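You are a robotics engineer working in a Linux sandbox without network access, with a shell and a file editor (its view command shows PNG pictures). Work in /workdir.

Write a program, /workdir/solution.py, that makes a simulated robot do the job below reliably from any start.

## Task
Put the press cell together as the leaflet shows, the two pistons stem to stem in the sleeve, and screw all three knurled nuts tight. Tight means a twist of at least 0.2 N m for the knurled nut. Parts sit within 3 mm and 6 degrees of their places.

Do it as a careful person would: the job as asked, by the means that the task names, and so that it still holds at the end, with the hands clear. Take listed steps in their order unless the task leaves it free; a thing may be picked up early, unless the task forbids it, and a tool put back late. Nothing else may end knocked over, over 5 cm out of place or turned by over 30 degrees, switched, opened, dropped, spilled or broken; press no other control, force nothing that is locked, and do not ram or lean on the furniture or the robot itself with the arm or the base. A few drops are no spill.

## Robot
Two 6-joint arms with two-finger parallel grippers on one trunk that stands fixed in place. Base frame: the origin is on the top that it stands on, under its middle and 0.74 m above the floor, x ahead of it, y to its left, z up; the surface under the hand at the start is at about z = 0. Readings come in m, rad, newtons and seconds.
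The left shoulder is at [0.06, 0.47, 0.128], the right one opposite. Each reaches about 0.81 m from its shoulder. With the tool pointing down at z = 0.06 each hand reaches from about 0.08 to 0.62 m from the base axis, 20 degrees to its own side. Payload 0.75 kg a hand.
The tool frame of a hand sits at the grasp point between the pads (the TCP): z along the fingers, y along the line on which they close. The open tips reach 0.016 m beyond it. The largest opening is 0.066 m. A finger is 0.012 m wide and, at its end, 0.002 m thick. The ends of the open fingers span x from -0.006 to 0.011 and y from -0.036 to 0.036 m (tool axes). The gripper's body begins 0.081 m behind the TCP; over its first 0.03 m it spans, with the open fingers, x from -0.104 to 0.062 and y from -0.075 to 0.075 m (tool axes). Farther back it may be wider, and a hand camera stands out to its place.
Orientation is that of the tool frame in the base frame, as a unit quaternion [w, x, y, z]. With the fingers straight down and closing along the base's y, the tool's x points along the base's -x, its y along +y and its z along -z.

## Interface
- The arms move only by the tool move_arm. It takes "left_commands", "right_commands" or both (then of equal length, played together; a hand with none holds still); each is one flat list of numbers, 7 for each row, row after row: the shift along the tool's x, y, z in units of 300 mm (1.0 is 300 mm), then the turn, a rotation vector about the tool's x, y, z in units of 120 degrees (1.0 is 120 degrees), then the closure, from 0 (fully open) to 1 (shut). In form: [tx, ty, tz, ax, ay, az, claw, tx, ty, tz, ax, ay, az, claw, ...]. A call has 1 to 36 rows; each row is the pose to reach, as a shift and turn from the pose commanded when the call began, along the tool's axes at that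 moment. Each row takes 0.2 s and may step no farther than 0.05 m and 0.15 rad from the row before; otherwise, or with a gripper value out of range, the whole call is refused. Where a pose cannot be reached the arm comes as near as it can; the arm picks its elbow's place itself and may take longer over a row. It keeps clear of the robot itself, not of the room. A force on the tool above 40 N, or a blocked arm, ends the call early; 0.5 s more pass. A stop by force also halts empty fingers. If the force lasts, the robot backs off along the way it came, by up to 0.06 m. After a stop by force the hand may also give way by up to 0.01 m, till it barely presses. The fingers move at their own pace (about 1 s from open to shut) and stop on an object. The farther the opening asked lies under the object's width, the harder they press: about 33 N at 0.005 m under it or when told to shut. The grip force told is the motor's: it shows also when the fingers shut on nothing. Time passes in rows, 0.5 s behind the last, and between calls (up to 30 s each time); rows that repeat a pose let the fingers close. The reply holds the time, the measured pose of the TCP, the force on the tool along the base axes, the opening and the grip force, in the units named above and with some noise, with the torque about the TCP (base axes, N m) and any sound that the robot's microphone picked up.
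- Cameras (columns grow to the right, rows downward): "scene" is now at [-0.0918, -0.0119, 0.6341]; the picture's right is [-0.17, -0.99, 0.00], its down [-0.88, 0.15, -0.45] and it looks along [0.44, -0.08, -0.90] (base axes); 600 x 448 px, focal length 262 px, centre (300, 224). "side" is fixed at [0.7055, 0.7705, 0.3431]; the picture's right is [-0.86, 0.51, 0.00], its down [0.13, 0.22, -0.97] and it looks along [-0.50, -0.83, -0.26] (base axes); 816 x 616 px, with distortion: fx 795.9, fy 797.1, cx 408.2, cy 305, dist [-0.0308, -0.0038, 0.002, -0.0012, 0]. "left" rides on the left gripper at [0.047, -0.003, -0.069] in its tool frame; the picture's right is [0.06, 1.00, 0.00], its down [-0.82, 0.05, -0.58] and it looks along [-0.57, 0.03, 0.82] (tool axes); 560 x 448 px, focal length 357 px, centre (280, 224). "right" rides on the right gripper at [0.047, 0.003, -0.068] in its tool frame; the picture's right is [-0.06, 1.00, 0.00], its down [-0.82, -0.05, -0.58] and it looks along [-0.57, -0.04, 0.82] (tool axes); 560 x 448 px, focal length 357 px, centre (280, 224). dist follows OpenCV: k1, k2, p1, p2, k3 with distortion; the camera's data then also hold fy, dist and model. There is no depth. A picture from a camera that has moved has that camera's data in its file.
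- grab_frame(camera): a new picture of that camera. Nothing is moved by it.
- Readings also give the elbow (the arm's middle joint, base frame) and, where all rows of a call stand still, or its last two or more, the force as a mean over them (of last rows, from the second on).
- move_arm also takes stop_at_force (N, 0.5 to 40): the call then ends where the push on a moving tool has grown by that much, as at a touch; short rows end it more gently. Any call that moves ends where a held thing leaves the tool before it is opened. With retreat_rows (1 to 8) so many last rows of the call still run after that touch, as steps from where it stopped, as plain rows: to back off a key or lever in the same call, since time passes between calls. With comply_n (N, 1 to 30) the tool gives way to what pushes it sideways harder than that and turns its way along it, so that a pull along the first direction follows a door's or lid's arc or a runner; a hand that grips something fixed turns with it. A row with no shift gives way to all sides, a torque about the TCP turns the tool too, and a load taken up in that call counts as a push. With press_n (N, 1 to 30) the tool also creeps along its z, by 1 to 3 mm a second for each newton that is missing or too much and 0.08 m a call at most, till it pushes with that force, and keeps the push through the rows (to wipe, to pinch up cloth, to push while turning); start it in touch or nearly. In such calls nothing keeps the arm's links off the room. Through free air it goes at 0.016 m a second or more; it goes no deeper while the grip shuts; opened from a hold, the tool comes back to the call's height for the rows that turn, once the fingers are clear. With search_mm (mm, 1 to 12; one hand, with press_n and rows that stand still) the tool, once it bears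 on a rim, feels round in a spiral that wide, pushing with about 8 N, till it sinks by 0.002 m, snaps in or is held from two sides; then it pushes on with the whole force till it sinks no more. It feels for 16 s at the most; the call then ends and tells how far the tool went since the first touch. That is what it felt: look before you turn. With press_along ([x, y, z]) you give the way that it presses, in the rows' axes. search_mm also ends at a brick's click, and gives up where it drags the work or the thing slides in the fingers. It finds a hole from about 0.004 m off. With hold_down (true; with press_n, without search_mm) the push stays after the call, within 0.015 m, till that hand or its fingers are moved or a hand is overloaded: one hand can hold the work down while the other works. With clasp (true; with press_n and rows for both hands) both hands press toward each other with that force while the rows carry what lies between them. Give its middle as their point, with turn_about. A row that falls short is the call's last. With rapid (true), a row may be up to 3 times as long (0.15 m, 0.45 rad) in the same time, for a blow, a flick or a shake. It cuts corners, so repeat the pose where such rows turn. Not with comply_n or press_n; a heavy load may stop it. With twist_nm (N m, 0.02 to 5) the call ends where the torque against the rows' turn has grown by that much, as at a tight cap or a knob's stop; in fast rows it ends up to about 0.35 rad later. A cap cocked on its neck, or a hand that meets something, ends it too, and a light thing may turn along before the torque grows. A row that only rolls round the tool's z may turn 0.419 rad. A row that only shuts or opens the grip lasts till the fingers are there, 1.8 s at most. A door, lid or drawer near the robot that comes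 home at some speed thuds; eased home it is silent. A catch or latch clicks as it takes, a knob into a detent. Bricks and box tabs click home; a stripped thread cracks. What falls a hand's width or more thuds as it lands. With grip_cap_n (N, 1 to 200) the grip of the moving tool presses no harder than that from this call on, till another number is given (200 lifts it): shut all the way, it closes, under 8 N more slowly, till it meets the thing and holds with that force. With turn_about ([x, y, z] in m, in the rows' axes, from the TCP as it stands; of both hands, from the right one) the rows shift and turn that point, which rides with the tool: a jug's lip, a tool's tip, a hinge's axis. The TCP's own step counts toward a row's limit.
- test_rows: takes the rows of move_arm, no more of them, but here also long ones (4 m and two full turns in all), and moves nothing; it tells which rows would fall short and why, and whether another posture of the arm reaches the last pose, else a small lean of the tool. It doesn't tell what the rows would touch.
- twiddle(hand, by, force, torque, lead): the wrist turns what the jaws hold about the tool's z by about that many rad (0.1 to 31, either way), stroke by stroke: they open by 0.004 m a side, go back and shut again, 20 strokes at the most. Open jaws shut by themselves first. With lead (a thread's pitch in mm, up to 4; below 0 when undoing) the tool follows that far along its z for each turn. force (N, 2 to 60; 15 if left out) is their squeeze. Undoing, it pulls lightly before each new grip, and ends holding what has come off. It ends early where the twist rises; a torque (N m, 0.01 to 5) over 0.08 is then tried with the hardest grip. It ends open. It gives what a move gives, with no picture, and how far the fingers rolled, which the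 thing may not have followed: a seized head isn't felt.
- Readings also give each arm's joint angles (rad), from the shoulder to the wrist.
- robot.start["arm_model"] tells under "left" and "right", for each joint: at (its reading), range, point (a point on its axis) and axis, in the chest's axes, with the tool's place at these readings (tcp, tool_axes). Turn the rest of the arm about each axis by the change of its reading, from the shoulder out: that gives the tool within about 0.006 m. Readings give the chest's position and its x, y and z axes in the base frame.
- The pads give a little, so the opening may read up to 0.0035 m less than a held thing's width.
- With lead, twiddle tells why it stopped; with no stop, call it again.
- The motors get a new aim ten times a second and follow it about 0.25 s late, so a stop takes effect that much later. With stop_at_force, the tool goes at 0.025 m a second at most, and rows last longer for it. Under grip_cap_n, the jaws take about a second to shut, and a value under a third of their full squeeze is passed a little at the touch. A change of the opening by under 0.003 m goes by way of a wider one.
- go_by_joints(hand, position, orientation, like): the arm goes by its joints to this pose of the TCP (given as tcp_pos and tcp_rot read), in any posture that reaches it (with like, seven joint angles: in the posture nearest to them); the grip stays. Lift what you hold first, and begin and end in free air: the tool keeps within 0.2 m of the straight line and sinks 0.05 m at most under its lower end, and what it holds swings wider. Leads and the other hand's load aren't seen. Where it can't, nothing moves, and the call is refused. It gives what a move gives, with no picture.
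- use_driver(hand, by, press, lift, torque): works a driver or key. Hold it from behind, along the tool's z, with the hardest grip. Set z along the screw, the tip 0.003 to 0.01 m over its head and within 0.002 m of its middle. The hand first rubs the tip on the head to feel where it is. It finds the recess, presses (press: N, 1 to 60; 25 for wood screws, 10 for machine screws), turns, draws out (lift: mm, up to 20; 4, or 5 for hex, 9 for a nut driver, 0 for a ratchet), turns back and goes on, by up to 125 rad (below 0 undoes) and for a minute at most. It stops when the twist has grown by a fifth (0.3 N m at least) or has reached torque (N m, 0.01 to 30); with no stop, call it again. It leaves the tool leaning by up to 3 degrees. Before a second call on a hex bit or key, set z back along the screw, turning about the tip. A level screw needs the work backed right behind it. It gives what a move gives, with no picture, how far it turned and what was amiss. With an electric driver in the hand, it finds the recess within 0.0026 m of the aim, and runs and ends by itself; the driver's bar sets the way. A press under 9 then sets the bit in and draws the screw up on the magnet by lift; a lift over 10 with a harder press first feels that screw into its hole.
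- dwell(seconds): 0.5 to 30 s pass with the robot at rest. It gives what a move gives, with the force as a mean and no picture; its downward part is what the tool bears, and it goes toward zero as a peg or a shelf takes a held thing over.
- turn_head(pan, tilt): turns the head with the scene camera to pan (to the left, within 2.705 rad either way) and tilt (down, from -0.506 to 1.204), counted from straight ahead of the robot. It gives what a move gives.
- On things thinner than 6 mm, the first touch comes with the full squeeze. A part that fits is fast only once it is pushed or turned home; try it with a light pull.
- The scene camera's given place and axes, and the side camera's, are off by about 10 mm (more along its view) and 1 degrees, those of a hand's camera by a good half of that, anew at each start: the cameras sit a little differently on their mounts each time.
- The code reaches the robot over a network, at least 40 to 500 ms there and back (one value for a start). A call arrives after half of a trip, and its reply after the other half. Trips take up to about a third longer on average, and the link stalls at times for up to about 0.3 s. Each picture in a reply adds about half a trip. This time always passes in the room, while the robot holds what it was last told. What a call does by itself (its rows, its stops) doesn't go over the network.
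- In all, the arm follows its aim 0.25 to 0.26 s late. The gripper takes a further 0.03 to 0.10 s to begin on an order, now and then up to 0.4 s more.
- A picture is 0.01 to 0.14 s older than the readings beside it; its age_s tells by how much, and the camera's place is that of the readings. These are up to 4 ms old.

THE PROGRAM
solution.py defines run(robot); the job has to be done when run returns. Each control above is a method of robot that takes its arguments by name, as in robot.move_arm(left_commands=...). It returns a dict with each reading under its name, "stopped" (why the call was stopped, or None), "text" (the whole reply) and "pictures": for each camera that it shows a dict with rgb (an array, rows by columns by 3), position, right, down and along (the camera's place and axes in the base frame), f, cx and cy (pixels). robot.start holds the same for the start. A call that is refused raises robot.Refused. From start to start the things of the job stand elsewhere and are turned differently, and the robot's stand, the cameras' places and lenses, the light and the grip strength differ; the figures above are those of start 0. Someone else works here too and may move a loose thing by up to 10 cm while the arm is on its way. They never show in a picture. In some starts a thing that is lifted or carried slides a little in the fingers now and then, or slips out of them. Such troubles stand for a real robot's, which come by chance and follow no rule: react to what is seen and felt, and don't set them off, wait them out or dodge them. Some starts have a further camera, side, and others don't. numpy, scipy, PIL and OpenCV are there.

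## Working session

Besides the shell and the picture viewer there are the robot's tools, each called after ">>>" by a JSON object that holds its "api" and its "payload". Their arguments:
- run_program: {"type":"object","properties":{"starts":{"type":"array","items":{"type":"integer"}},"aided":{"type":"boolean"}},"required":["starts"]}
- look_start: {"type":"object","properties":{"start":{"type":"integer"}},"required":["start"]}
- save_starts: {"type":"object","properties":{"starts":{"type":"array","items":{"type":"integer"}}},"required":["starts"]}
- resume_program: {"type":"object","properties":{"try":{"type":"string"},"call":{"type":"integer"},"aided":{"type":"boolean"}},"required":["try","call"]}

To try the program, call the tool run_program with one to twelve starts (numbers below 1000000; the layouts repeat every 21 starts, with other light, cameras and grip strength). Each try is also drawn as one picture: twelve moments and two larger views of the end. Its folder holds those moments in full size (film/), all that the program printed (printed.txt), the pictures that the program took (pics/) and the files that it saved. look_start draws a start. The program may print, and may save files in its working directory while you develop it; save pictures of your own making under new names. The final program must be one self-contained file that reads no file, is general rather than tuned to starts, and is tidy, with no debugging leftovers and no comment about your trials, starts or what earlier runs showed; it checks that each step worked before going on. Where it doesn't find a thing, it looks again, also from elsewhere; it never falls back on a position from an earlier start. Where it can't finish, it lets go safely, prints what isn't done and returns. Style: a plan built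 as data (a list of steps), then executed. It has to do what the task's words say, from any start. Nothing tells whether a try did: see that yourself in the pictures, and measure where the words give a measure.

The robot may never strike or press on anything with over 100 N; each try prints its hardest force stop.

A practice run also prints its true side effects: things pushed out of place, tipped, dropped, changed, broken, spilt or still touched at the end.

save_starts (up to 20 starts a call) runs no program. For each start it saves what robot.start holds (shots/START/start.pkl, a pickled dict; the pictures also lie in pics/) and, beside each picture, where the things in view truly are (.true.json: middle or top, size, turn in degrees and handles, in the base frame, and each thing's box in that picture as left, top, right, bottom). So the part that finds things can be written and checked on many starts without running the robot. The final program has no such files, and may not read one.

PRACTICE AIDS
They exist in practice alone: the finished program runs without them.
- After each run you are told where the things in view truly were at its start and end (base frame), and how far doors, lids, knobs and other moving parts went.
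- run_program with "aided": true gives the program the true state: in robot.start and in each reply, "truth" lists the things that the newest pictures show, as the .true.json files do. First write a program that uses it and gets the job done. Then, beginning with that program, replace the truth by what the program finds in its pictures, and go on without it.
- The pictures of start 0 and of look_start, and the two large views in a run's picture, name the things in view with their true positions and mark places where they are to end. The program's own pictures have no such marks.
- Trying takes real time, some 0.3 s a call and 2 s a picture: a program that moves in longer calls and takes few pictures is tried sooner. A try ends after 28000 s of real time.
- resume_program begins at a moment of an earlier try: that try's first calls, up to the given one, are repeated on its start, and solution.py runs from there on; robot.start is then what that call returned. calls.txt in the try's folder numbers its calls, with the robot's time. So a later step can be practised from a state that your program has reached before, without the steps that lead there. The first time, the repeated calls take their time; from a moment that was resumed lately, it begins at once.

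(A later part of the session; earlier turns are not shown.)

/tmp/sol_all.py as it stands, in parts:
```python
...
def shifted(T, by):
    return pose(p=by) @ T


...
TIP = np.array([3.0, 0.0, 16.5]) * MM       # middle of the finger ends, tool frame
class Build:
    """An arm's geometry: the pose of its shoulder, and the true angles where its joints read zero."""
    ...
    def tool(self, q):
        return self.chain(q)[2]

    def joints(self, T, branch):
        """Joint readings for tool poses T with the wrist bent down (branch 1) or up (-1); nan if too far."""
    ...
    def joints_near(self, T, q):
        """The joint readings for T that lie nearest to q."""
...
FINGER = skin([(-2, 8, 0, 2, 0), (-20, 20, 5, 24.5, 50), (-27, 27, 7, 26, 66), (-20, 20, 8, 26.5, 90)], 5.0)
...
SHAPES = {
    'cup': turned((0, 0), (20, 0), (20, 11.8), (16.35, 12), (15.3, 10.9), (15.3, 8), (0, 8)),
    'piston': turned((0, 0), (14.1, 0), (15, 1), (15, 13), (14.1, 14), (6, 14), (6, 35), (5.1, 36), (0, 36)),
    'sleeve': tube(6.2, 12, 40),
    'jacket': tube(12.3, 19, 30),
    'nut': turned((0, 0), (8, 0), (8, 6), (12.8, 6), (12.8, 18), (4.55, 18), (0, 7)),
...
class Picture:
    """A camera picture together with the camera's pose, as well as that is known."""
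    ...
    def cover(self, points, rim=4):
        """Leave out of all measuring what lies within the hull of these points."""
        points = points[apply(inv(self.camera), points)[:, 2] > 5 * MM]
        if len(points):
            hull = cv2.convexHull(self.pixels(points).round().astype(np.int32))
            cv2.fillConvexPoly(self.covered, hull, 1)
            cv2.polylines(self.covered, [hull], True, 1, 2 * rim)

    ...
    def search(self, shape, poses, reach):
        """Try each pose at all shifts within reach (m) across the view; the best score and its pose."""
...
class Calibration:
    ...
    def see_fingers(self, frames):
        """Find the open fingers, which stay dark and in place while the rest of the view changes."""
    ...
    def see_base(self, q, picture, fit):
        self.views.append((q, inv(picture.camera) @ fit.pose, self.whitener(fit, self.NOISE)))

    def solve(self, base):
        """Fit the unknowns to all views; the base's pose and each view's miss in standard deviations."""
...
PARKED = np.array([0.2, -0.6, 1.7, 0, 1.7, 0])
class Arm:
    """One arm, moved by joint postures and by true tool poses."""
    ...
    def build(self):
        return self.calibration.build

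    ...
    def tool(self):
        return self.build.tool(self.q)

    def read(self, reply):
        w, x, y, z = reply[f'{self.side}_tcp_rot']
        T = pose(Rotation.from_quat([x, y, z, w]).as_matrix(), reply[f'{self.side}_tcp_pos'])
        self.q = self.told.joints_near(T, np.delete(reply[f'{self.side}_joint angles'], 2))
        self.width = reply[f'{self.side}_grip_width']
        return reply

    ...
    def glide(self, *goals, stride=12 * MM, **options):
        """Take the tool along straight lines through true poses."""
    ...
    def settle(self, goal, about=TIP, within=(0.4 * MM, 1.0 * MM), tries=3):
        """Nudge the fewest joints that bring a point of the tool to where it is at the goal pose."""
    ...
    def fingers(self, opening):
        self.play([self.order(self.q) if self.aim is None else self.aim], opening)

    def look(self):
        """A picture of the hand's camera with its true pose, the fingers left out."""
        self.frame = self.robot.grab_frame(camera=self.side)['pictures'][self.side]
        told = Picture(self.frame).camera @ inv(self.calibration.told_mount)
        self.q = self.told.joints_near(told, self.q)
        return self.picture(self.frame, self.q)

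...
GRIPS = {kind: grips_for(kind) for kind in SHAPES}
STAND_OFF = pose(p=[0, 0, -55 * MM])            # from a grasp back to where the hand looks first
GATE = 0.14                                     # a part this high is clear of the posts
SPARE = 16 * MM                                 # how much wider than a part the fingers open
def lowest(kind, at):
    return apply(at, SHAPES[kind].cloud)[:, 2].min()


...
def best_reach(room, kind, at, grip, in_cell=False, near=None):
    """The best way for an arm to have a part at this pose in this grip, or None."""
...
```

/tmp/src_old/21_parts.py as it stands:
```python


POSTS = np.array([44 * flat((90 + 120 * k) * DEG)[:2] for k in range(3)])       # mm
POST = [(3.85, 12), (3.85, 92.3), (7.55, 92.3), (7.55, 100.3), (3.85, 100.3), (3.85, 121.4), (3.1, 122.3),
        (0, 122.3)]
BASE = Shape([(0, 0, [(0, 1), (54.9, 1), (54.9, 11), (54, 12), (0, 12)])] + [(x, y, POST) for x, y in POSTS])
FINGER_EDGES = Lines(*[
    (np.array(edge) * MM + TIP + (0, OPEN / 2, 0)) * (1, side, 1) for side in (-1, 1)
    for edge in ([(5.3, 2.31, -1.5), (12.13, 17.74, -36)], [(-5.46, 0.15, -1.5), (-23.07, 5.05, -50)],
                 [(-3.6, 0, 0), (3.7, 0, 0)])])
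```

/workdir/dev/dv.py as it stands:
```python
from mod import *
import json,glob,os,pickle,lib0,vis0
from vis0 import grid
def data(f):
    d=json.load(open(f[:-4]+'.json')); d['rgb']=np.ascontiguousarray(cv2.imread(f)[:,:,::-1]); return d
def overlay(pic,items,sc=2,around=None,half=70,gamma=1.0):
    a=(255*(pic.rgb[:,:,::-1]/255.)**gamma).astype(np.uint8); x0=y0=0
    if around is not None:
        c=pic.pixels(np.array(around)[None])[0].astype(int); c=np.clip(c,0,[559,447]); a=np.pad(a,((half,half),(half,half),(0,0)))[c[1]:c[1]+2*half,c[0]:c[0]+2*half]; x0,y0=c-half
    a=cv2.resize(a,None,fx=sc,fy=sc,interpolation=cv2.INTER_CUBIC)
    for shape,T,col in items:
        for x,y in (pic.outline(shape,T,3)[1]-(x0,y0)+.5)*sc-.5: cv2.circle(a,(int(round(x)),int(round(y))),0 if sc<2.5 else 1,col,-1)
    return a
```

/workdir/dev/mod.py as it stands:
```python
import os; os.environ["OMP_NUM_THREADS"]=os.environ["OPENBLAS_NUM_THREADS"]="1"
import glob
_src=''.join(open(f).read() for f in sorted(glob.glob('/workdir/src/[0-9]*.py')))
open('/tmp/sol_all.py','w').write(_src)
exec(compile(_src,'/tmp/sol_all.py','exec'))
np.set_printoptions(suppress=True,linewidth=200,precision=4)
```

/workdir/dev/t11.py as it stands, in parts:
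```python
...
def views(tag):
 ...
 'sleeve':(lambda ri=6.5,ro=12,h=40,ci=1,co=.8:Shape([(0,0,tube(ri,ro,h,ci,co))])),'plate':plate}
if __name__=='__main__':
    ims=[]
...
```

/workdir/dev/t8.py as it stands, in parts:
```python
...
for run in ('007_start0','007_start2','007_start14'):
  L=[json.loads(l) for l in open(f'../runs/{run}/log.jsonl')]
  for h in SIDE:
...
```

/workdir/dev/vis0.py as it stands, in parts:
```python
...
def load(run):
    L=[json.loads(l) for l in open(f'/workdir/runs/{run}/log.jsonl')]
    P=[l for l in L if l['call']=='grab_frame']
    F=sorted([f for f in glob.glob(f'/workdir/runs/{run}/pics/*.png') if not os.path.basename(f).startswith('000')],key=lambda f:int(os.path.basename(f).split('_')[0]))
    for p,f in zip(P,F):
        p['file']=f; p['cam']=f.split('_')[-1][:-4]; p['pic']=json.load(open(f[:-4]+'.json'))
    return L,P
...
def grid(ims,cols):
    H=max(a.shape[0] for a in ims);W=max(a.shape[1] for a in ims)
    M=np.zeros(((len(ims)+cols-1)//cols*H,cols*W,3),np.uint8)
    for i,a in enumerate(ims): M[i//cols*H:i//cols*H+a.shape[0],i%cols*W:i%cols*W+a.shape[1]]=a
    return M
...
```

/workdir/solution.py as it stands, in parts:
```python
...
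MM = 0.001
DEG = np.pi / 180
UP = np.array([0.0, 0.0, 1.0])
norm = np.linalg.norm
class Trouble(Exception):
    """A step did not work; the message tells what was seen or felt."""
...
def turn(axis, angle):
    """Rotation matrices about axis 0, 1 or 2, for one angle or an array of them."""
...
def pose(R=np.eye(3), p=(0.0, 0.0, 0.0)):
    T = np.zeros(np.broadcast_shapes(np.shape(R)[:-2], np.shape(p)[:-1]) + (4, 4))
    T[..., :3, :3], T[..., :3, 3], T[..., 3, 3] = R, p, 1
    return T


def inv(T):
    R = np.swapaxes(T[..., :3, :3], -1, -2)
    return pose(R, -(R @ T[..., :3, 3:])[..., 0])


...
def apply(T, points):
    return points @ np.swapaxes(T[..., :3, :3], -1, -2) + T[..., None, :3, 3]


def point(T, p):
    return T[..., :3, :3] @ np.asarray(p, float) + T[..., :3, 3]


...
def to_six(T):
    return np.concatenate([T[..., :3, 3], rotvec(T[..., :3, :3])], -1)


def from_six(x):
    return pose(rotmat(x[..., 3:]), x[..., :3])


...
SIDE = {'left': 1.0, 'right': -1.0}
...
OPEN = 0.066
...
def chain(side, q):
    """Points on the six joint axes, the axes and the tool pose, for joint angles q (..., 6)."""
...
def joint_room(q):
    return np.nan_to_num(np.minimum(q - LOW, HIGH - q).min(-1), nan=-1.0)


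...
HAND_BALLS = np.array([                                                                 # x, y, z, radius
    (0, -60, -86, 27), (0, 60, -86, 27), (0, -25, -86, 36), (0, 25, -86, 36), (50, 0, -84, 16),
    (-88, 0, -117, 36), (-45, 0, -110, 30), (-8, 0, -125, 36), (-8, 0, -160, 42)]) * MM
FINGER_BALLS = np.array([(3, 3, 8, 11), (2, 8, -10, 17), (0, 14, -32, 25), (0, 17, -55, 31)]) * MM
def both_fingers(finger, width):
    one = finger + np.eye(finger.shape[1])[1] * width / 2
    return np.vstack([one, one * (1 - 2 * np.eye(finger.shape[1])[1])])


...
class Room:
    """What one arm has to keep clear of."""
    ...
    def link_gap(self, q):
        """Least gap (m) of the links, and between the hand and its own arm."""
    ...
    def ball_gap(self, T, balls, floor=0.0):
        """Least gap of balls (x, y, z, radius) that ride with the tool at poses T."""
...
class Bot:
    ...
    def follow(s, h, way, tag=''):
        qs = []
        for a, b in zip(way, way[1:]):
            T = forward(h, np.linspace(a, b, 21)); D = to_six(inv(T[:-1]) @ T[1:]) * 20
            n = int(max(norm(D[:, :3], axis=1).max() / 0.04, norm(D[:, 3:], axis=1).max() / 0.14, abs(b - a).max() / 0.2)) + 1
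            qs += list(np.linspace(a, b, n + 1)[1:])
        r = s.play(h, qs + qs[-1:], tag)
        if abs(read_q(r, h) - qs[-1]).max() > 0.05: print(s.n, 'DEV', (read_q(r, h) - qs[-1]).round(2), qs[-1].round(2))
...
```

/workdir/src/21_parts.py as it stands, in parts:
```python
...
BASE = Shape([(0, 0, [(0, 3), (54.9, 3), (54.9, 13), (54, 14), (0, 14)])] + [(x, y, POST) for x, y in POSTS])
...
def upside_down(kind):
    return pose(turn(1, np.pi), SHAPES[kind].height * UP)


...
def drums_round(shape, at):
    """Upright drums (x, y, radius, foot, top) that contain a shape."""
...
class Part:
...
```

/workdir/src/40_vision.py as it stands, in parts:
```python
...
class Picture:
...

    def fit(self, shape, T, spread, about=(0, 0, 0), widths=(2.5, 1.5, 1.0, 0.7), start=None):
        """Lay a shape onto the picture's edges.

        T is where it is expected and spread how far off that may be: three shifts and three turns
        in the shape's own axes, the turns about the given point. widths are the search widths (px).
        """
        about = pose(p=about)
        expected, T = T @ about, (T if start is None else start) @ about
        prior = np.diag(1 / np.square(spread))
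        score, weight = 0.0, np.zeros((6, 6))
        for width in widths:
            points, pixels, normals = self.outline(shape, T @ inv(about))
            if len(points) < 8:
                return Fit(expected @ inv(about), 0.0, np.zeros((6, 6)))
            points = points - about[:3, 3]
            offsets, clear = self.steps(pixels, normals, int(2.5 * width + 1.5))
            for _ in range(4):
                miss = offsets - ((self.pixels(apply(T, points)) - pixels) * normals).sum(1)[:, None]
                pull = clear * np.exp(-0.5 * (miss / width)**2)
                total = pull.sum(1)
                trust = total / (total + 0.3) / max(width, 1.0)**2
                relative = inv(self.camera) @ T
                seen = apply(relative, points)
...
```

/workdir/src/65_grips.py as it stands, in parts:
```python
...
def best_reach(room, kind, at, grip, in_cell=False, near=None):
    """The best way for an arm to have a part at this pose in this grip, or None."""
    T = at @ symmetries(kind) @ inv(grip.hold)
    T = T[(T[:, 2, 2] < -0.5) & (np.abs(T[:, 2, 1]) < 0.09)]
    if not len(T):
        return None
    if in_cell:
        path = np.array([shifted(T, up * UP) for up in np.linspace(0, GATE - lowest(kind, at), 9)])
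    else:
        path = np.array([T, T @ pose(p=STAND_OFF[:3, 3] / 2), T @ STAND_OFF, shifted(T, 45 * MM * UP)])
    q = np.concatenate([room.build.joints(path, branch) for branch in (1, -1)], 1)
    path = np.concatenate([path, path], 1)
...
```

```bash
cd /workdir && sed -i 's/^LEANS = .*/LEANS = (0, 10, 20, 30, 40, 50, 55, 60, 65, -15, -30, -40)  # degrees; above 0 the camera is underneath/; s/T\[:, 2, 2\] < -0.5/T[:, 2, 2] < -0.35/' src/65_grips.py && sed -i 's/120 if kind == .plate. else 10)/120 if kind == '"'plate'"' else 6)/' src/21_parts.py && cat > src/70_bench.py <<'E'


# ---------------------------------------------------------------- what is known of the bench

ON_TABLE = np.array([10 * MM, 10 * MM, 1.5 * MM, 0.006, 0.006, 0.3])   # how far off a thing may stand
BASE_STAYS = np.array([1.5 * MM, 1.5 * MM, 0.5 * MM, 0.002, 0.002, 0.02])


class Bench:
    """The arms, the base, the parts and the leaflet, as last seen."""

    def __init__(self, robot):
        self.robot = robot
        self.arms = [Arm(robot, side) for side in SIDE]
        self.base = self.leaflet = None
        self.parts = []

    def room(self, arm, without=None, margin=0.0):
        """The obstacles for an arm; with a margin, the base counts as one solid drum."""
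        drums = [drum for part in self.parts if part not in (without, arm.part)
                 for drum in drums_round(part.shape, part.pose)]
        if self.base is not None:
            drums += [(*self.base[:2, 3], BASE.radius + margin, 0, BASE.height + margin)] if margin \
                else drums_round(BASE, self.base)
        other = self.arms[arm is self.arms[0]]
        return Room(arm.build, drums, self.leaflet, other.build.chain(other.q))

    def travel(self, arm, goal, opening=None, margin=2 * MM):
        """Bring an arm to a posture through free air."""
        balls = [HAND_BALLS, both_fingers(FINGER_BALLS, max(arm.width, opening or 0))]
        if arm.part:
            cloud = apply(arm.hold, arm.part.shape.cloud[::6])
            balls.append(np.c_[cloud, np.full(len(cloud), 5 * MM)])
        way = self.room(arm, margin=margin).way(arm.q, goal, np.vstack(balls))
        if way is None:
            raise Trouble(f'no free way for the {arm.side} arm')
        arm.follow(way, opening)

    def park(self, *arms):
        for arm in arms:
            if np.abs(arm.q - PARKED).max() > 0.1:
                self.travel(arm, PARKED)

    def take_turn(self, arm):
        self.park(*(other for other in self.arms if other is not arm))

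    def solids(self, but=None):
        """The things that may hide one another in the cell."""
        things = [(part.shape, part.pose) for part in self.parts
                  if part is not but and (part.seated or any(arm.part is part for arm in self.arms))]
        return things if but is BASE else things + [(BASE, self.base)]

    def base_views(self, arm, count):
        """Postures, as unlike as possible, from which a hand's camera sees the base."""
        rng, room, middle = np.random.default_rng(1), self.room(arm, margin=0.02), point(self.base, 0.06 * UP)
        balls = np.vstack([HAND_BALLS, both_fingers(FINGER_BALLS, OPEN)])
        for farthest in (0.26, 0.32, 0.42):
            angles = rng.uniform([0, np.pi - 1.15, 0], [2 * np.pi, np.pi, 2 * np.pi], (1500, 3))
            cameras = (pose(Rotation.from_euler('ZYZ', angles).as_matrix(), middle)
                       @ pose(turn(0, -0.17), -rng.uniform(0.17, farthest, (1500, 1)) * UP))
            q = np.vstack([arm.build.joints(cameras @ inv(arm.calibration.mount), branch) for branch in (1, -1)])
            q = q[joint_room(q) > 0.12]
            q = q[(np.abs(q[:, 3]) < 1.8) & (np.abs(q[:, 4]) > 0.25) & (q[:, 2] > 0.4) & (np.abs(q[:, 5]) < 2.2)]
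            q = q[np.minimum(room.link_gap(q), room.ball_gap(arm.build.tool(q), balls, floor=0.04)) > 0.025]
            if len(q) > 60:
                break
        chosen = [arm.q]
        for _ in range(min(count, len(q))):
            chosen.append(q[np.argmax(norm((q[:, None] - chosen) * [3, 1, 1, 1, 1, 0.7], axis=2).min(1))])
        return min(itertools.permutations(chosen[1:]),
                   key=lambda tour: np.abs(np.diff([arm.q, *tour], axis=0)).max(1).sum())

    def calibrate(self, arm):
        """Learn an arm's true geometry; where that arm sees the base."""
        calibration, base, shots = arm.calibration, self.base, []

        def measure(frame, q, reach):
            picture = arm.picture(frame, q)
            turns = [0] if calibration.views else np.arange(-60, 60, 5) * DEG
            start = picture.search(BASE, base @ pose(turn(2, turns)), reach)[1]
            fit = picture.fit(BASE, start, [0.02] * 3 + [0.05] * 3, about=0.06 * UP,
                              widths=(7, 5, 3, 2, 1.2, 0.8, 0.7)[0 if reach > 0.01 else 2:])
            if fit.score > 0.55:
                calibration.see_base(q, picture, fit)
            return fit.score > 0.55

        for goal in self.base_views(arm, 7):
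            self.travel(arm, goal, OPEN, margin=0.02)
            arm.look()
            shots.append((arm.frame, arm.q))
            if measure(*shots[-1], reach=0.06):
                base = calibration.solve(base)[0]
        calibration.see_fingers([frame for frame, _ in shots])
        if len(calibration.views) >= 3:
            base, rough = calibration.solve(base)[0], len(calibration.views)
            for shot in shots:
                measure(*shot, reach=0.008)
            del calibration.views[:rough]
        while len(calibration.views) >= 4:
            base, misses = calibration.solve(base)
            if misses.max() < 5:
                return base
            del calibration.views[np.argmax(misses)]
        raise Trouble(f'the {arm.side} camera does not show the base clearly')

    def calibrate_arms(self):
        """Calibrate both arms and bring them into one frame, midway between their own."""
        seen = []
        for arm in sorted(self.arms, key=lambda arm: norm(arm.build.root[:3, 3] - self.base[:3, 3])):
            self.take_turn(arm)
            self.base = self.calibrate(arm)
            seen.append((arm, self.base))
        self.base = seen[0][1] @ from_six(to_six(inv(seen[0][1]) @ seen[1][1]) / 2)
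        for arm, base in seen:
            arm.build.root = self.base @ inv(base) @ arm.build.root
E
cat > dev/tail.py <<'E'


# ======================= dev harness
import json, pickle, time, traceback, os
np.set_printoptions(suppress=True, linewidth=200, precision=1)
KIND = {'insulating cup': 'cup', 'cell piston': 'piston', 'pellet sleeve': 'sleeve', 'steel jacket': 'jacket', 'three-armed top plate': 'plate', 'knurled nut': 'nut'}
class Proxy:
    def __init__(s, robot):
        s.r = robot; s.start = robot.start; s.Refused = robot.Refused; s.n = 0; s.f = open('log.jsonl', 'w'); s.truth = robot.start.get('truth'); s.last = robot.start; s.bench = None; s.states = {}
    def __getattr__(s, name):
        def call(**kw):
            if s.bench is not None: s.states[s.n] = dump(s.bench)
            r = getattr(s.r, name)(**kw); s.n += 1
            if 'left_tcp_pos' in r: s.last = r
            if r.get('truth'): s.truth = r['truth']
            d = {k: v for k, v in r.items() if k not in ('pictures', 'arm_model') and (k != 'text' or name == 'twiddle' or len(kw) > 1 or r.get('stopped'))}
            d.update(n=s.n, call=name, kw={k: (len(v) // 7 if k.endswith('commands') else v) for k, v in kw.items()}, by=[f.name for f in traceback.extract_stack()[-7:-1]])
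            s.f.write(json.dumps(d) + '\n'); s.f.flush()
            if r.get('stopped'): log(name, 'STOPPED', r['stopped'])
            return r
        return call
def dump(b):
    return dict(base=b.base, leaflet=b.leaflet, parts=[{k: v for k, v in vars(p).items() if k != 'shape'} for p in b.parts], extra={k: v for k, v in vars(b).items() if isinstance(v, (np.ndarray, float, int))},
                arms=[dict(told=a.calibration.told_mount, mount=a.calibration.mount, root=a.build.root, zeros=a.build.zeros, aim=a.aim, q=a.q, width=a.width, opening=a.opening, hold=a.hold, part=b.parts.index(a.part) if a.part else None) for a in b.arms])
def restore(b, s):
    vars(b).update(s['extra']); b.base, b.leaflet, b.parts = s['base'], s['leaflet'], []
    for d in s['parts']: b.parts.append(Part(d['kind'], d['pose'])); vars(b.parts[-1]).update(d)
    for a, d in zip(b.arms, s['arms']):
        c = a.calibration; c.told_mount, c.mount, c.build = d['told'], d['mount'], Build(a.side, d['root'], d['zeros'])
        a.aim, a.opening, a.hold, a.part, a.q, a.width = d['aim'], d['opening'], d['hold'], None if d['part'] is None else b.parts[d['part']], d['q'], d['width']
def from_truth(b, th):
    b.leaflet = pose(turn(2, 89 * DEG), [-.17, -.043, 0]) @ pose(p=[0, -.0965, 0])
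    for t in th:
        T = pose(turn(2, t.get('yaw', 0) * DEG), [*t['centre'][:2], 0])
        if t['name'] == 'press cell base': b.base = T
        elif t['name'] == 'leaflet': b.leaflet = T @ pose(p=[0, -.0965, 0])
        elif t['name'] in KIND:
            k = KIND[t['name']]
            if k == 'plate': T = T @ pose(p=[0, -.0102, 0])
            b.parts.append(Part(k, T @ upside_down(k) if t['tilt'] > 90 else T))
def log(*a):
    with open('dev.txt', 'a') as f: print('[%d %.0fs]' % (PX.n, PX.last['time_s']), *a, file=f)
def true_of(kind, near):
    c = [t for t in PX.truth or [] if KIND.get(t['name'], t['name']) == kind]
    if not c: return None
    t = min(c, key=lambda t: norm(np.array(t['centre']) - near)); return np.array(t['centre']) * 1e3, t['tilt'], t.get('yaw')
def six(T): return to_six(T) * np.r_[[1e3] * 3, [1 / DEG] * 3]
def harness(robot, body, resume=None):
    global PX
    PX = Proxy(robot); b = PX.bench = Bench(PX)
    if resume: restore(b, pickle.load(open(f'/workdir/runs/{resume[0]}/states.pkl', 'rb'))[resume[1]]); PX.n += resume[1]
    try: body(b)
    except Exception: log(traceback.format_exc()); print(traceback.format_exc()[-600:])
    PX.states[PX.n] = dump(b); pickle.dump(PX.states, open('states.pkl', 'wb'))
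E
cat > dev/e6.py <<'E'
def body(b):
    from_truth(b, PX.start['truth']); B0 = b.base
    b.park(*b.arms); b.calibrate_arms()
    log('base', six(inv(B0) @ b.base))
    for a in b.arms:
        log(a.side, len(a.calibration.views), a.build.zeros / DEG, six(inv(Build(a.side).root) @ a.build.root)); a.build.root = B0 @ inv(b.base) @ a.build.root
    b.base = B0; b.park(*b.arms); log('done')
def run(robot): harness(robot, body)
E
cat > mk.sh <<'E'
#!/bin/bash
cd /workdir; cat src/[0-9]*.py dev/tail.py "$@" > solution.py; python3 -m py_compile solution.py
E
chmod +x mk.sh; ./mk.sh dev/e6.py; cd dev; python3 - <<'E'
from dv import *
m=pickle.load(open('cal3.pkl','rb'))['007_start0','left'][0]
print(point(inv(pose(turn(0,-.17),-.2*UP)),[0,0,0]))
E
```

```text
[ 0.     -0.0338  0.1971]
```

>>> {"api": "run_program", "payload": {"starts": [3], "aided": true}}

```text
start 3: the program ran to its end; ended at 116 s after 38 calls; force stops 0; side effects: none; picture: runs/010_start3/film.png
truly, at the start (base frame, m): press cell base middle [0.269, -0.036, 0.062], turned -57.0 degrees; insulating cup middle [0.231, 0.08, 0.006], turned 35.0 degrees; cell piston middle [0.074, -0.061, 0.018], turned 171.0 degrees; pellet sleeve middle [0.132, 0.107, 0.02], turned -4.0 degrees; steel jacket middle [0.112, 0.269, 0.015], turned -6.0 degrees; cell piston middle [0.436, -0.277, 0.018], turned -89.0 degrees; insulating cup middle [0.346, -0.136, 0.006], turned -53.0 degrees; three-armed top plate middle [0.18, -0.255, 0.006], turned -47.0 degrees; knurled nut middle [0.284, -0.342, 0.009], turned 114.0 degrees; knurled nut middle [0.464, -0.089, 0.009], turned -31.0 degrees; knurled nut middle [0.251, -0.178, 0.009], turned -164.0 degrees; leaflet middle [0.503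, 0.101, 0.133], turned -48.0 degrees
truly, at the end (base frame, m): press cell base middle [0.269, -0.036, 0.062], turned -57.0 degrees; insulating cup middle [0.231, 0.08, 0.006], turned 35.0 degrees; cell piston middle [0.074, -0.061, 0.018], turned 171.0 degrees; pellet sleeve middle [0.132, 0.107, 0.02], turned -4.0 degrees; steel jacket middle [0.112, 0.269, 0.015], turned -6.0 degrees; cell piston middle [0.436, -0.277, 0.018], turned -89.0 degrees; insulating cup middle [0.346, -0.136, 0.006], turned -53.0 degrees; three-armed top plate middle [0.18, -0.255, 0.006], turned -47.0 degrees; knurled nut middle [0.284, -0.342, 0.009], turned 114.0 degrees; knurled nut middle [0.464, -0.089, 0.009], turned -31.0 degrees; knurled nut middle [0.251, -0.178, 0.009], turned -164.0 degrees
```

```bash
cd /workdir; cat runs/010_start3/dev.txt; tail -3 runs/010_start3/calls.txt; ls runs/010_start3
```

```text
[37 108s] base [-2.1 -5.5  0.   0.   0.  -0.3]
[37 108s] left 7 [-0.   0.2  0.4  2.1  0.5 -2.7] [-0.8  2.1  1.  -0.1 -0.3  0.5]
[37 108s] right 7 [-0.   0.1 -0.1  1.   0.6  2.5] [-7.1 -2.  -0.6  0.3  0.1 -0.5]
[38 116s] done
36 108.0 s move_arm
37 108.3 s grab_frame
38 115.5 s move_arm
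calls.txt
dev.txt
film
film.png
log.jsonl
pics
printed.txt
solution.py
states.pkl
```

```bash
cd /workdir && python3 - <<'E'
s=open('/workdir/src/40_vision.py').read()
s=s.replace('''    def fit(self, shape, T, spread, about=(0, 0, 0), widths=(2.5, 1.5, 1.0, 0.7), start=None):''','''    def fit(self, shape, T, spread, frame=None, widths=(2.5, 1.5, 1.0, 0.7), start=None):''')
s=s.replace('''in the shape's own axes, the turns about the given point. widths''','''in the given frame, or else in the shape's own. widths''')
s=s.replace("about = pose(p=about)\n","about = pose() if frame is None else inv(T) @ frame\n")
s=s.replace("points = points - about[:3, 3]","points = apply(inv(about), points)")
open('/workdir/src/40_vision.py','w').write(s)
s=open('/workdir/src/70_bench.py').read()
s=s.replace(" about=0.06 * UP,\n","\n")
open('/workdir/src/70_bench.py','w').write(s)
E
cat > src/80_handling.py <<'E'


# ---------------------------------------------------------------- handling the parts

IN_FINGERS = np.array([2 * MM, 0.4 * MM, 2 * MM, 0.015, 0.08, 0.015])


def sight(bench, arm, part, reach):
    """Look for a part that stands near where it was last seen; how far it is from there."""
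    picture = arm.look()
    picture.solids = bench.solids(but=part)
    turns = np.arange(-60, 60, 4) * DEG if part.kind == 'plate' else [0]
    start = picture.search(part.shape, part.pose @ pose(turn(2, turns)), reach)[1]
    fit = picture.fit(part.shape, start, ON_TABLE, pose(p=start[:3, 3]), widths=(4, 2.5, 1.5, 1, 0.7))
    before, part.pose = part.middle, fit.pose
    log('sight', part.kind, '%.2f' % fit.score, part.middle * 1e3, true_of(part.kind, part.middle))  # dev
    return norm(part.middle - before)


def check_hold(bench, arm, with_base=False):
    """See how the part sits in the fingers, and perhaps where the base stands."""
    picture, part = arm.look(), arm.part
    picture.solids = bench.solids(but=part)
    fit = picture.fit(part.shape, arm.tool @ arm.hold, IN_FINGERS, arm.tool @ pose(p=TIP - 6 * MM * UP),
                      widths=(6, 4, 2.5, 1.5, 1, 0.7))
    log('hold', part.kind, '%.2f' % fit.score, six(pose(p=-TIP) @ inv(arm.tool) @ fit.pose @ inv(arm.hold) @ pose(p=TIP)), 'w %.1f' % (arm.width * 1e3))  # dev
    part.pose, arm.hold = fit.pose, inv(arm.tool) @ fit.pose
    log('    at', part.middle * 1e3, 'tilt %.1f' % (np.arccos(part.pose[2, 2]) / DEG), true_of(part.kind, part.middle))  # dev
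    if with_base:
        picture.solids = bench.solids(but=BASE)
        fit = picture.fit(BASE, bench.base, BASE_STAYS, widths=(4, 2.5, 1.5, 1, 0.7))
        log('    base %.2f' % fit.score, six(inv(bench.base) @ fit.pose), true_of('press cell base', part.middle))  # dev


def pick(bench, arm, part, grip):
    bench.take_turn(arm)
    opening = min(OPEN, grip.width + SPARE)
    reach = best_reach(bench.room(arm, without=part), part.kind, part.pose, grip)
    bench.travel(arm, arm.build.joints_near(reach.tool @ STAND_OFF, reach.q), opening)
    sight(bench, arm, part, 0.02)
    reach = best_reach(bench.room(arm, without=part), part.kind, part.pose, grip, near=reach.q)
    arm.glide(reach.tool @ pose(p=STAND_OFF[:3, 3] / 2), reach.tool)
    miss = arm.settle(reach.tool, within=(0.6 * MM, 0.6 * MM))
    log('at grasp', miss * 1e3)  # dev
    sight(bench, arm, part, 0.005)
    arm.part, arm.hold = part, inv(arm.tool) @ reach.tool @ grip.hold
    arm.fingers(0.0)
    check_hold(bench, arm)
    arm.glide(shifted(arm.tool, 45 * MM * UP), stride=20 * MM)
    check_hold(bench, arm)


def insert(bench, arm, seat, entry, grip):
    part = arm.part
    reach = best_reach(bench.room(arm), part.kind, bench.base @ seat, grip, in_cell=True)
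    seat = inv(bench.base) @ reach.tool @ grip.hold

    def above(height):
        return shifted(bench.base @ seat, height * UP) @ inv(arm.hold)

    def nose():
        return point(inv(above(0)), [*(bench.base @ seat)[:2, 3], lowest(part.kind, bench.base @ seat)])

    def off():
        return point(arm.tool, nose()) - point(above(0), nose())

    gate = GATE - lowest(part.kind, bench.base @ seat)
    bench.travel(arm, arm.build.joints_near(above(gate), reach.q))
    check_hold(bench, arm, True)
    arm.glide(above(gate), above(entry + 4 * MM))
    log('hover', off() * 1e3)  # dev
    check_hold(bench, arm, True)
    arm.settle(above(entry + 2 * MM), nose())
    log('settled', off() * 1e3)  # dev
    check_hold(bench, arm, True)
    for height in ([entry - 5 * MM] if entry > 6 * MM and part.kind != 'nut' else []) + [entry - 4 * MM if part.kind == 'nut' else -1 * MM]:
        reply = arm.glide(above(height), stride=3 * MM)
        log('pushed', height * 1e3, off() * 1e3, reply[f'{arm.side}_wrist_force'])  # dev
        check_hold(bench, arm, True)
        if off()[2] > height + 3 * MM:
            break
    if part.kind == 'nut':
        return
    arm.fingers(grip.width + SPARE / 2)
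    check_hold(bench, arm, True)
    arm.part, part.seated = None, True
    arm.glide(shifted(arm.tool, gate * UP), stride=20 * MM)
    arm.look()
    log('left at', true_of(part.kind, part.middle), true_of('press cell base', part.middle))  # dev
E
cat > dev/e7.py <<'E'
def lean(g): return int(round(np.degrees(np.arctan2(-g.hold[0,2]*np.sign(-g.hold[2,2]),abs(g.hold[2,2])))))
def direct(b, kind, seat):
    opts = []
    for arm in b.arms:
        for g in GRIPS[kind]:
            r = best_reach(b.room(arm), kind, b.base @ seat, g, True)
            for p in b.parts:
                if r and p.kind == kind and not p.seated:
                    r2 = best_reach(b.room(arm, without=p), kind, p.pose, g)
                    if r2: opts.append((r.cost + r2.cost + g.cost, arm, p, g))
    o = min(opts, key=lambda o: o[0]); log('=====', kind, o[1].side, 'lean', lean(o[3]), o[3].width, 'cost %.1f' % o[0]); return o[1:]
def body(b):
    for kind, z, entry in (('cup', 14, 3), ('piston', 22, 4), ('sleeve', 36, 22), ('jacket', 36, 40)):
        seat = pose(p=z * MM * UP); b.park(*b.arms)
        arm, p, g = direct(b, kind, seat); pick(b, arm, p, g); insert(b, arm, seat, entry * MM, g)
def run(robot): harness(robot, body, ('010_start3', 38))
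E
./mk.sh dev/e7.py
```

```text
(no output)
```

>>> {"api": "resume_program", "payload": {"try": "010_start3", "call": 38, "aided": true}}

```text
start 3: the program ran to its end; ended at 302 s after 104 calls; force stops 0; side effects: none; picture: runs/011_start3/film.png
truly, at the start (base frame, m): press cell base middle [0.269, -0.036, 0.062], turned -57.0 degrees; insulating cup middle [0.231, 0.08, 0.006], turned 35.0 degrees; cell piston middle [0.074, -0.061, 0.018], turned 171.0 degrees; pellet sleeve middle [0.132, 0.107, 0.02], turned -4.0 degrees; steel jacket middle [0.112, 0.269, 0.015], turned -6.0 degrees; cell piston middle [0.436, -0.277, 0.018], turned -89.0 degrees; insulating cup middle [0.346, -0.136, 0.006], turned -53.0 degrees; three-armed top plate middle [0.18, -0.255, 0.006], turned -47.0 degrees; knurled nut middle [0.284, -0.342, 0.009], turned 114.0 degrees; knurled nut middle [0.464, -0.089, 0.009], turned -31.0 degrees; knurled nut middle [0.251, -0.178, 0.009], turned -164.0 degrees; leaflet middle [0.503, 0.101, 0.133], turned -48.0 degrees
truly, at the end (base frame, m): press cell base middle [0.269, -0.036, 0.062], turned -57.0 degrees; insulating cup middle [0.269, -0.036, 0.02], turned 87.0 degrees; cell piston middle [0.269, -0.037, 0.04], turned -178.0 degrees; pellet sleeve middle [0.269, -0.037, 0.056], turned -138.0 degrees; steel jacket middle [0.269, -0.037, 0.051], turned -138.0 degrees; cell piston middle [0.436, -0.277, 0.018], turned -89.0 degrees; insulating cup middle [0.346, -0.136, 0.006], turned -53.0 degrees; three-armed top plate middle [0.18, -0.255, 0.006], turned -47.0 degrees; knurled nut middle [0.284, -0.342, 0.009], turned 114.0 degrees; knurled nut middle [0.464, -0.089, 0.009], turned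 -31.0 degrees; knurled nut middle [0.251, -0.178, 0.009], turned -164.0 degrees; leaflet middle [0.503, 0.101, 0.133], turned -48.0 degrees
```

```bash
cd /workdir; R=$(ls -d runs/* | tail -1); echo $R; cat $R/dev.txt; head -3 $R/calls.txt; tail -2 $R/calls.txt
```

```text
runs/011_start3
[40 116s] ===== cup left lean 55 0.04 cost 8.0
[42 122s] sight cup 0.42 [234.2  70.3   2. ] (array([231.,  80.,   6.]), 0, 35.0)
[46 131s] at grasp [ 0.  -1.2  1.1]
[47 131s] sight cup 0.43 [234.3  58.4   3.2] (array([231.,  80.,   6.]), 0, 35.0)
[49 133s] hold cup 0.48 [ 2.8  0.3 -5.9 -0.   5.5 -0. ] w 37.2
[49 133s]     at [233.7  77.6   3.7] tilt 5.9 (array([232.,  81.,   6.]), 0, 35.0)
[51 135s] hold cup 0.58 [ 1.1 -0.7 -2.5 -0.3  2.2 -0.3] w 37.2
[51 135s]     at [233.2  80.2  51. ] tilt 7.9 (array([233.,  81.,  52.]), 0, 36.0)
[53 141s] hold cup 0.54 [-1.6 -0.1  3.3 -0.3 -1.3  0.3] w 37.2
[53 141s]     at [271.6 -37.3 146.1] tilt 1.4 (array([267., -37., 148.]), 8, 91.0)
[53 141s]     base 0.67 [-1.   1.4 -0.2  0.2  0.1 -1.4] (array([269., -36.,  62.]), 0, -57.0)
[54 146s] hover [0.4 0.4 6.4]
[55 146s] hold cup 0.55 [-0.1  0.3  0.3  0.4 -0.2 -0.5] w 37.2
[55 146s]     at [268.9 -35.6  26.5] tilt 0.4 (array([264., -35.,  28.]), 7, 91.0)
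[55 146s]     base 0.71 [-0.3 -0.2  0.5 -0.  -0.1  0.2] (array([269., -36.,  62.]), 0, -57.0)
[58 151s] settled [0.  0.2 5.4]
[59 151s] hold cup 0.53 [-0.2 -0.1  0.3  0.1 -0.2 -0.3] w 37.2
[59 151s]     at [268.9 -35.9  25.6] tilt 0.3 (array([263., -35.,  28.]), 7, 91.0)
[59 151s]     base 0.72 [-0.3  0.1  0.5 -0.  -0.1  0.3] (array([269., -36.,  62.]), 0, -57.0)
[60 154s] pushed -1.0 [ 1.6 -1.3  4. ] [0.7, -2.5, 1.1]
[61 154s] hold cup 0.56 [ 0.   0.1 -0.1 -0.4  0.6  0.8] w 37.2
[61 154s]     at [269.8 -37.1  24.2] tilt 0.4 (array([264., -36.,  26.]), 6, 91.0)
[61 154s]     base 0.67 [-0.7 -0.5  0.6 -0.1  0.1  0.4] (array([269., -36.,  62.]), 0, -57.0)
[63 155s] hold cup 0.32 [-2.1  0.2  1.7 -0.8 -5.2  1.6] w 48.3
[63 155s]     at [272.3 -36.7  23.8] tilt 5.3 (array([265., -37.,  23.]), 8, 89.0)
[63 155s]     base 0.69 [-0.6 -0.4  0.8 -0.1  0.1  0.3] (array([269., -36.,  62.]), 0, -57.0)
[65 159s] left at (array([265., -37.,  23.]), 8, 89.0) (array([269., -36.,  62.]), 0, -57.0)
[66 165s] ===== piston right lean 65 0.012 cost 7.5
[68 172s] sight piston 0.68 [ 74.4 -62.1  17.9] (array([ 74., -61.,  18.]), 0, 171.0)
[70 177s] at grasp [-0.5  0.4 -0.1]
[71 177s] sight piston 0.68 [ 74.1 -61.3  17.7] (array([ 74., -61.,  18.]), 0, 171.0)
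[73 179s] hold piston 0.70 [ 0.8 -0.7  1.1 -0.1  0.2  0.1] w 11.0
[73 179s]     at [ 76.3 -61.1  17.7] tilt 0.1 (array([ 77., -61.,  18.]), 0, 170.0)
[75 181s] hold piston 0.76 [-0.  -0.  -0.1  0.  -0.1 -0. ] w 11.0
[75 181s]     at [ 78.3 -61.2  62.1] tilt 0.2 (array([ 78., -61.,  62.]), 0, 170.0)
[77 186s] hold piston 0.73 [-0.2  0.1  0.  -0.  -0.1  0.1] w 11.0
[77 186s]     at [271.9 -36.3 160.6] tilt 0.3 (array([272., -36., 161.]), 0, 178.0)
[77 186s]     base 0.52 [-0.1  0.1 -0.4 -0.  -0.  -0.4] (array([269., -36.,  62.]), 0, -57.0)
[78 190s] hover [-0.9 -0.7  7.9]
[79 190s] hold piston 0.71 [ 0.  -0.  -0.  -0.  -0.1  0.1] w 11.0
[79 190s]     at [270.  -36.9  46.7] tilt 0.1 (array([270., -37.,  47.]), 0, 178.0)
[79 190s]     base 0.64 [-0.2  0.2 -0.5 -0.   0.1 -0. ] (array([269., -36.,  62.]), 0, -57.0)
[82 195s] settled [-0.3  0.2  5.9]
[83 195s] hold piston 0.48 [-0.2 -0.   0.6 -0.   3.1  0.1] w 11.0
[83 195s]     at [270.6 -35.6  44.7] tilt 3.3 (array([271., -36.,  45.]), 1, 178.0)
[83 195s]     base 0.68 [-0.   0.3 -0.5  0.   0.1 -0.1] (array([269., -36.,  62.]), 0, -57.0)
[84 198s] pushed -1.0 [1.5 1.6 5.6] [1.1, -0.8, 1.9]
[85 198s] hold piston 0.60 [-0.2 -0.1  0.2 -0.2  0.4  0.4] w 11.0
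[85 198s]     at [272.3 -34.9  44.5] tilt 0.5 (array([272., -36.,  45.]), 4, 178.0)
[85 198s]     base 0.69 [-0.   0.4 -0.7 -0.1  0.   0.1] (array([269., -36.,  62.]), 0, -57.0)
[87 200s] hold piston 0.49 [-0.8  0.7  0.1  0.1 -1.7 -0.4] w 20.0
[87 200s]     at [271.4 -34.4  44.8] tilt 2.2 (array([271., -36.,  44.]), 7, 177.0)
[87 200s]     base 0.62 [-0.1  0.3 -0.7 -0.   0.1 -0. ] (array([269., -36.,  62.]), 0, -57.0)
[89 203s] left at (array([271., -36.,  44.]), 7, 177.0) (array([269., -36.,  62.]), 0, -57.0)
[90 210s] ===== sleeve left lean -30 0.024 cost 5.5
[92 216s] sight sleeve 0.71 [131.9 106.8  20.4] (array([132., 107.,  20.]), 0, -4.0)
[94 221s] at grasp [-0.1  0.2 -0.2]
[95 221s] sight sleeve 0.72 [131.6 106.6  20.9] (array([132., 107.,  20.]), 0, -4.0)
[97 223s] hold sleeve 0.81 [-0.1 -0.3  0.4 -0.2 -0.1 -0.1] w 22.7
[97 223s]     at [131.8 106.6  20.2] tilt 0.3 (array([132., 107.,  20.]), 0, -4.0)
[99 225s] hold sleeve 0.88 [ 0.  -0.  -0.   0.2  0.1  0.1] w 22.7
[99 225s]     at [132.2 104.9  66.8] tilt 0.3 (array([133., 105.,  67.]), 0, -4.0)
[101 232s] hold sleeve 0.82 [-0.1  0.   0.2 -0.1 -0.  -0.1] w 22.7
[101 232s]     at [268.2 -36.2 158. ] tilt 0.1 (array([269., -37., 158.]), 0, -134.0)
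[101 232s]     base 0.75 [-0.1 -0.1 -0.3 -0.  -0.  -0. ] (array([269., -36.,  62.]), 0, -57.0)
[102 235s] hover [ 0.9 -0.2 27.1]
[103 235s] hold sleeve 0.83 [-0.3 -0.1 -0.2  0.5 -1.6  0.3] w 22.7
[103 235s]     at [268.6 -36.7  83.1] tilt 1.3 (array([270., -38.,  83.]), 0, -134.0)
[103 235s]     base 0.68 [-0.2 -0.3 -0.1 -0.1 -0.  -0. ] (array([269., -36.,  62.]), 0, -57.0)
[106 241s] settled [ 0.1  0.2 23.2]
[107 241s] hold sleeve 0.84 [ 0.1  0.1  0.1 -0.4  0.5 -0.3] w 22.7
[107 241s]     at [268.7 -36.   78.8] tilt 0.6 (array([270., -37.,  79.]), 1, -134.0)
[107 241s]     base 0.69 [-0.4 -0.4 -0.  -0.1 -0.   0. ] (array([269., -36.,  62.]), 0, -57.0)
[108 243s] pushed 16.999999999999996 [ 0.5 -1.  18.3] [0.5, 0.9, -1.2]
[109 243s] hold sleeve 0.86 [-0.  -0.   0.   0.  -0.1  0. ] w 22.7
[109 243s]     at [269.  -36.9  73.9] tilt 0.1 (array([270., -38.,  74.]), 1, -134.0)
[109 243s]     base 0.70 [-0.4 -0.2 -0.2 -0.1 -0.   0. ] (array([269., -36.,  62.]), 0, -57.0)
[110 247s] pushed -1.0 [ 1.3 -0.6  3.2] [0.3, 5.8, 0.2]
[111 247s] hold sleeve 0.85 [ 0.4  0.1  0.  -0.3  1.8 -0.2] w 22.7
[111 247s]     at [269.6 -37.2  59.1] tilt 2.4 (array([270., -38.,  59.]), 2, -134.0)
[111 247s]     base 0.71 [-0.5 -0.5  0.1 -0.1  0.  -0. ] (array([269., -36.,  62.]), 0, -57.0)
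[113 248s] hold sleeve 0.80 [-2.2 -0.7  2.4 -0.2 -0.6 -0.1] w 31.8
[113 248s]     at [268.9 -36.5  55.6] tilt 1.8 (array([269., -37.,  56.]), 0, -138.0)
[113 248s]     base 0.70 [-0.3 -0.2 -0.  -0.1 -0.  -0. ] (array([269., -36.,  62.]), 0, -57.0)
[115 252s] left at (array([269., -37.,  56.]), 0, -138.0) (array([269., -36.,  62.]), 0, -57.0)
[116 259s] ===== jacket left lean -15 0.038 cost 5.7
[118 264s] sight jacket 0.84 [111.4 269.3  15.7] (array([112., 269.,  15.]), 0, -6.0)
[121 270s] at grasp [ 0.1 -0.2 -0.1]
[122 270s] sight jacket 0.36 [111.2 269.2  14.3] (array([112., 269.,  15.]), 0, -6.0)
[124 272s] hold jacket 0.81 [-0.  -0.3  0.5 -0.   0.1 -0. ] w 37.2
[124 272s]     at [111.  269.2  15.2] tilt 0.2 (array([112., 269.,  15.]), 0, -6.0)
[126 275s] hold jacket 0.82 [-0.1 -0.   0.   0.1 -0.3  0. ] w 37.2
[126 275s]     at [111.7 268.7  60.5] tilt 0.3 (array([113., 269.,  60.]), 0, -6.0)
[128 281s] hold jacket 0.77 [-0.2  0.   0.1 -0.2 -0.  -0. ] w 37.2
[128 281s]     at [267.7 -36.2 153.6] tilt 0.2 (array([268., -37., 154.]), 0, -138.0)
[128 281s]     base 0.67 [-0.3 -0.2 -0.3 -0.   0.  -0.1] (array([269., -36.,  62.]), 0, -57.0)
[129 284s] hover [-0.9  1.7 41.3]
[130 284s] hold jacket 0.78 [-0.1  0.   0.1 -0.1 -0.1 -0. ] w 37.2
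[130 284s]     at [267.6 -34.5  92.1] tilt 0.4 (array([268., -35.,  92.]), 1, -138.0)
[130 284s]     base 0.70 [-0.2 -0.1  0.1 -0.  -0.1 -0. ] (array([269., -36.,  62.]), 0, -57.0)
[133 290s] settled [ 0.5  0.5 41.9]
[134 290s] hold jacket 0.75 [-0.   0.   0.  -0.1 -0.1 -0. ] w 37.2
[134 290s]     at [268.6 -35.7  92.8] tilt 0.1 (array([269., -36.,  93.]), 1, -138.0)
[134 290s]     base 0.70 [-0.2 -0.4  0.1 -0.1 -0.1  0. ] (array([269., -36.,  62.]), 0, -57.0)
[135 292s] pushed 35.0 [-0.2  0.7 32.5] [-1.5, 3.3, -3.3]
[136 292s] hold jacket 0.77 [-0.3  0.   0.2 -0.1 -1.3 -0. ] w 37.2
[136 292s]     at [267.8 -34.9  83.1] tilt 1.4 (array([269., -36.,  84.]), 1, -138.0)
[136 292s]     base 0.70 [-0.4 -0.   0.  -0.  -0.1  0. ] (array([269., -36.,  62.]), 0, -57.0)
[137 297s] pushed -1.0 [-0.1 -0.4 -0.4] [-0.3, 4.1, -1.6]
[138 297s] hold jacket 0.79 [ 0.   0.   0.2 -0.2 -0.2 -0. ] w 37.2
[138 297s]     at [268.2 -36.3  50.1] tilt 0.2 (array([269., -37.,  51.]), 1, -138.0)
[138 297s]     base 0.68 [-0.4 -0.1 -0.1  0.  -0.1  0. ] (array([269., -36.,  62.]), 0, -57.0)
[140 299s] hold jacket 0.76 [ 1.1 -1.1  0.5 -0.3 -1.1 -0.1] w 46.2
[140 299s]     at [268.5 -36.5  50.3] tilt 1.3 (array([269., -37.,  51.]), 0, -138.0)
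[140 299s]     base 0.70 [-0.1 -0.1  0.3  0.  -0.1 -0. ] (array([269., -36.,  62.]), 0, -57.0)
[142 302s] left at (array([269., -37.,  51.]), 0, -138.0) (array([269., -36.,  62.]), 0, -57.0)
1 0.2 s grab_frame
2 0.6 s grab_frame
3 1.9 s go_by_joints
141 301.7 s move_arm
142 302.1 s grab_frame
```

```bash
cd /workdir/dev && cat > rv.py <<'E'
from dv import *
KIND={'insulating cup':'cup','cell piston':'piston','pellet sleeve':'sleeve','steel jacket':'jacket','three-armed top plate':'plate','knurled nut':'nut'}
class Run:
    def __init__(s,name):
        s.dir=glob.glob(f'/workdir/runs/{name}*' if '_' not in name else f'/workdir/runs/{name}')[0]; s.S=pickle.load(open(s.dir+'/states.pkl','rb')); s.L={l['n']:l for l in map(json.loads,open(s.dir+'/log.jsonl'))}
        s.F={int(os.path.basename(f).split('_')[0]):f for f in glob.glob(s.dir+'/pics/*.png') if not os.path.basename(f).startswith('000')}
        ns=[l['n'] for l in map(json.loads,open(s.dir+'/log.jsonl')) if l['call']=='grab_frame']; s.F=dict(zip(ns[::-1],[s.F[k] for k in sorted(s.F)[::-1]]))
    def pic(s,n):
        f=s.F[n]; h=f.split('_')[-1][:-4]; p=Picture(data(f)); p.side=h
        if h=='scene': return p
        a=s.S[n]['arms'][h=='right']; q=Build(h).joints_near(p.camera@inv(a['told']),a['q']); T=Build(h,a['root'],a['zeros']).tool(q); p.camera=T@a['mount']; p.tool=T; p.arm=a
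        for fi in np.split(both_fingers(FINGER,a['width']),2): p.cover(apply(T,fi))
        return p
    def parts(s,n): return [(SHAPES[d['kind']],d['pose']) for d in s.S[n]['parts']]
if __name__=='__main__':
    import sys
    r=Run(sys.argv[1]); ims=[]; sc=float(os.environ.get('SC',1))
    for n in map(int,sys.argv[2:]):
        p=r.pic(n); it=[(sh,T,(0,0,255)) for sh,T in r.parts(n) if point(inv(p.camera),T[:3,3])[2]>.03]+([(BASE,r.S[n]['base'],(0,255,0))] if r.S[n]['base'] is not None else [])
        a=overlay(p,[] if os.environ.get('RAW') else it,sc=sc,gamma=.8); cv2.putText(a,str(n),(4,16),0,.6,(0,255,255)); ims.append(a)
    cv2.imwrite('/workdir/v/a.png',grid(ims,int(os.environ.get('COLS',min(len(ims),max(1,int(3/sc)))))))
E
python3 rv.py 011 42 47 49 51 53 59 65 73 83
```

```text
(no output)
```

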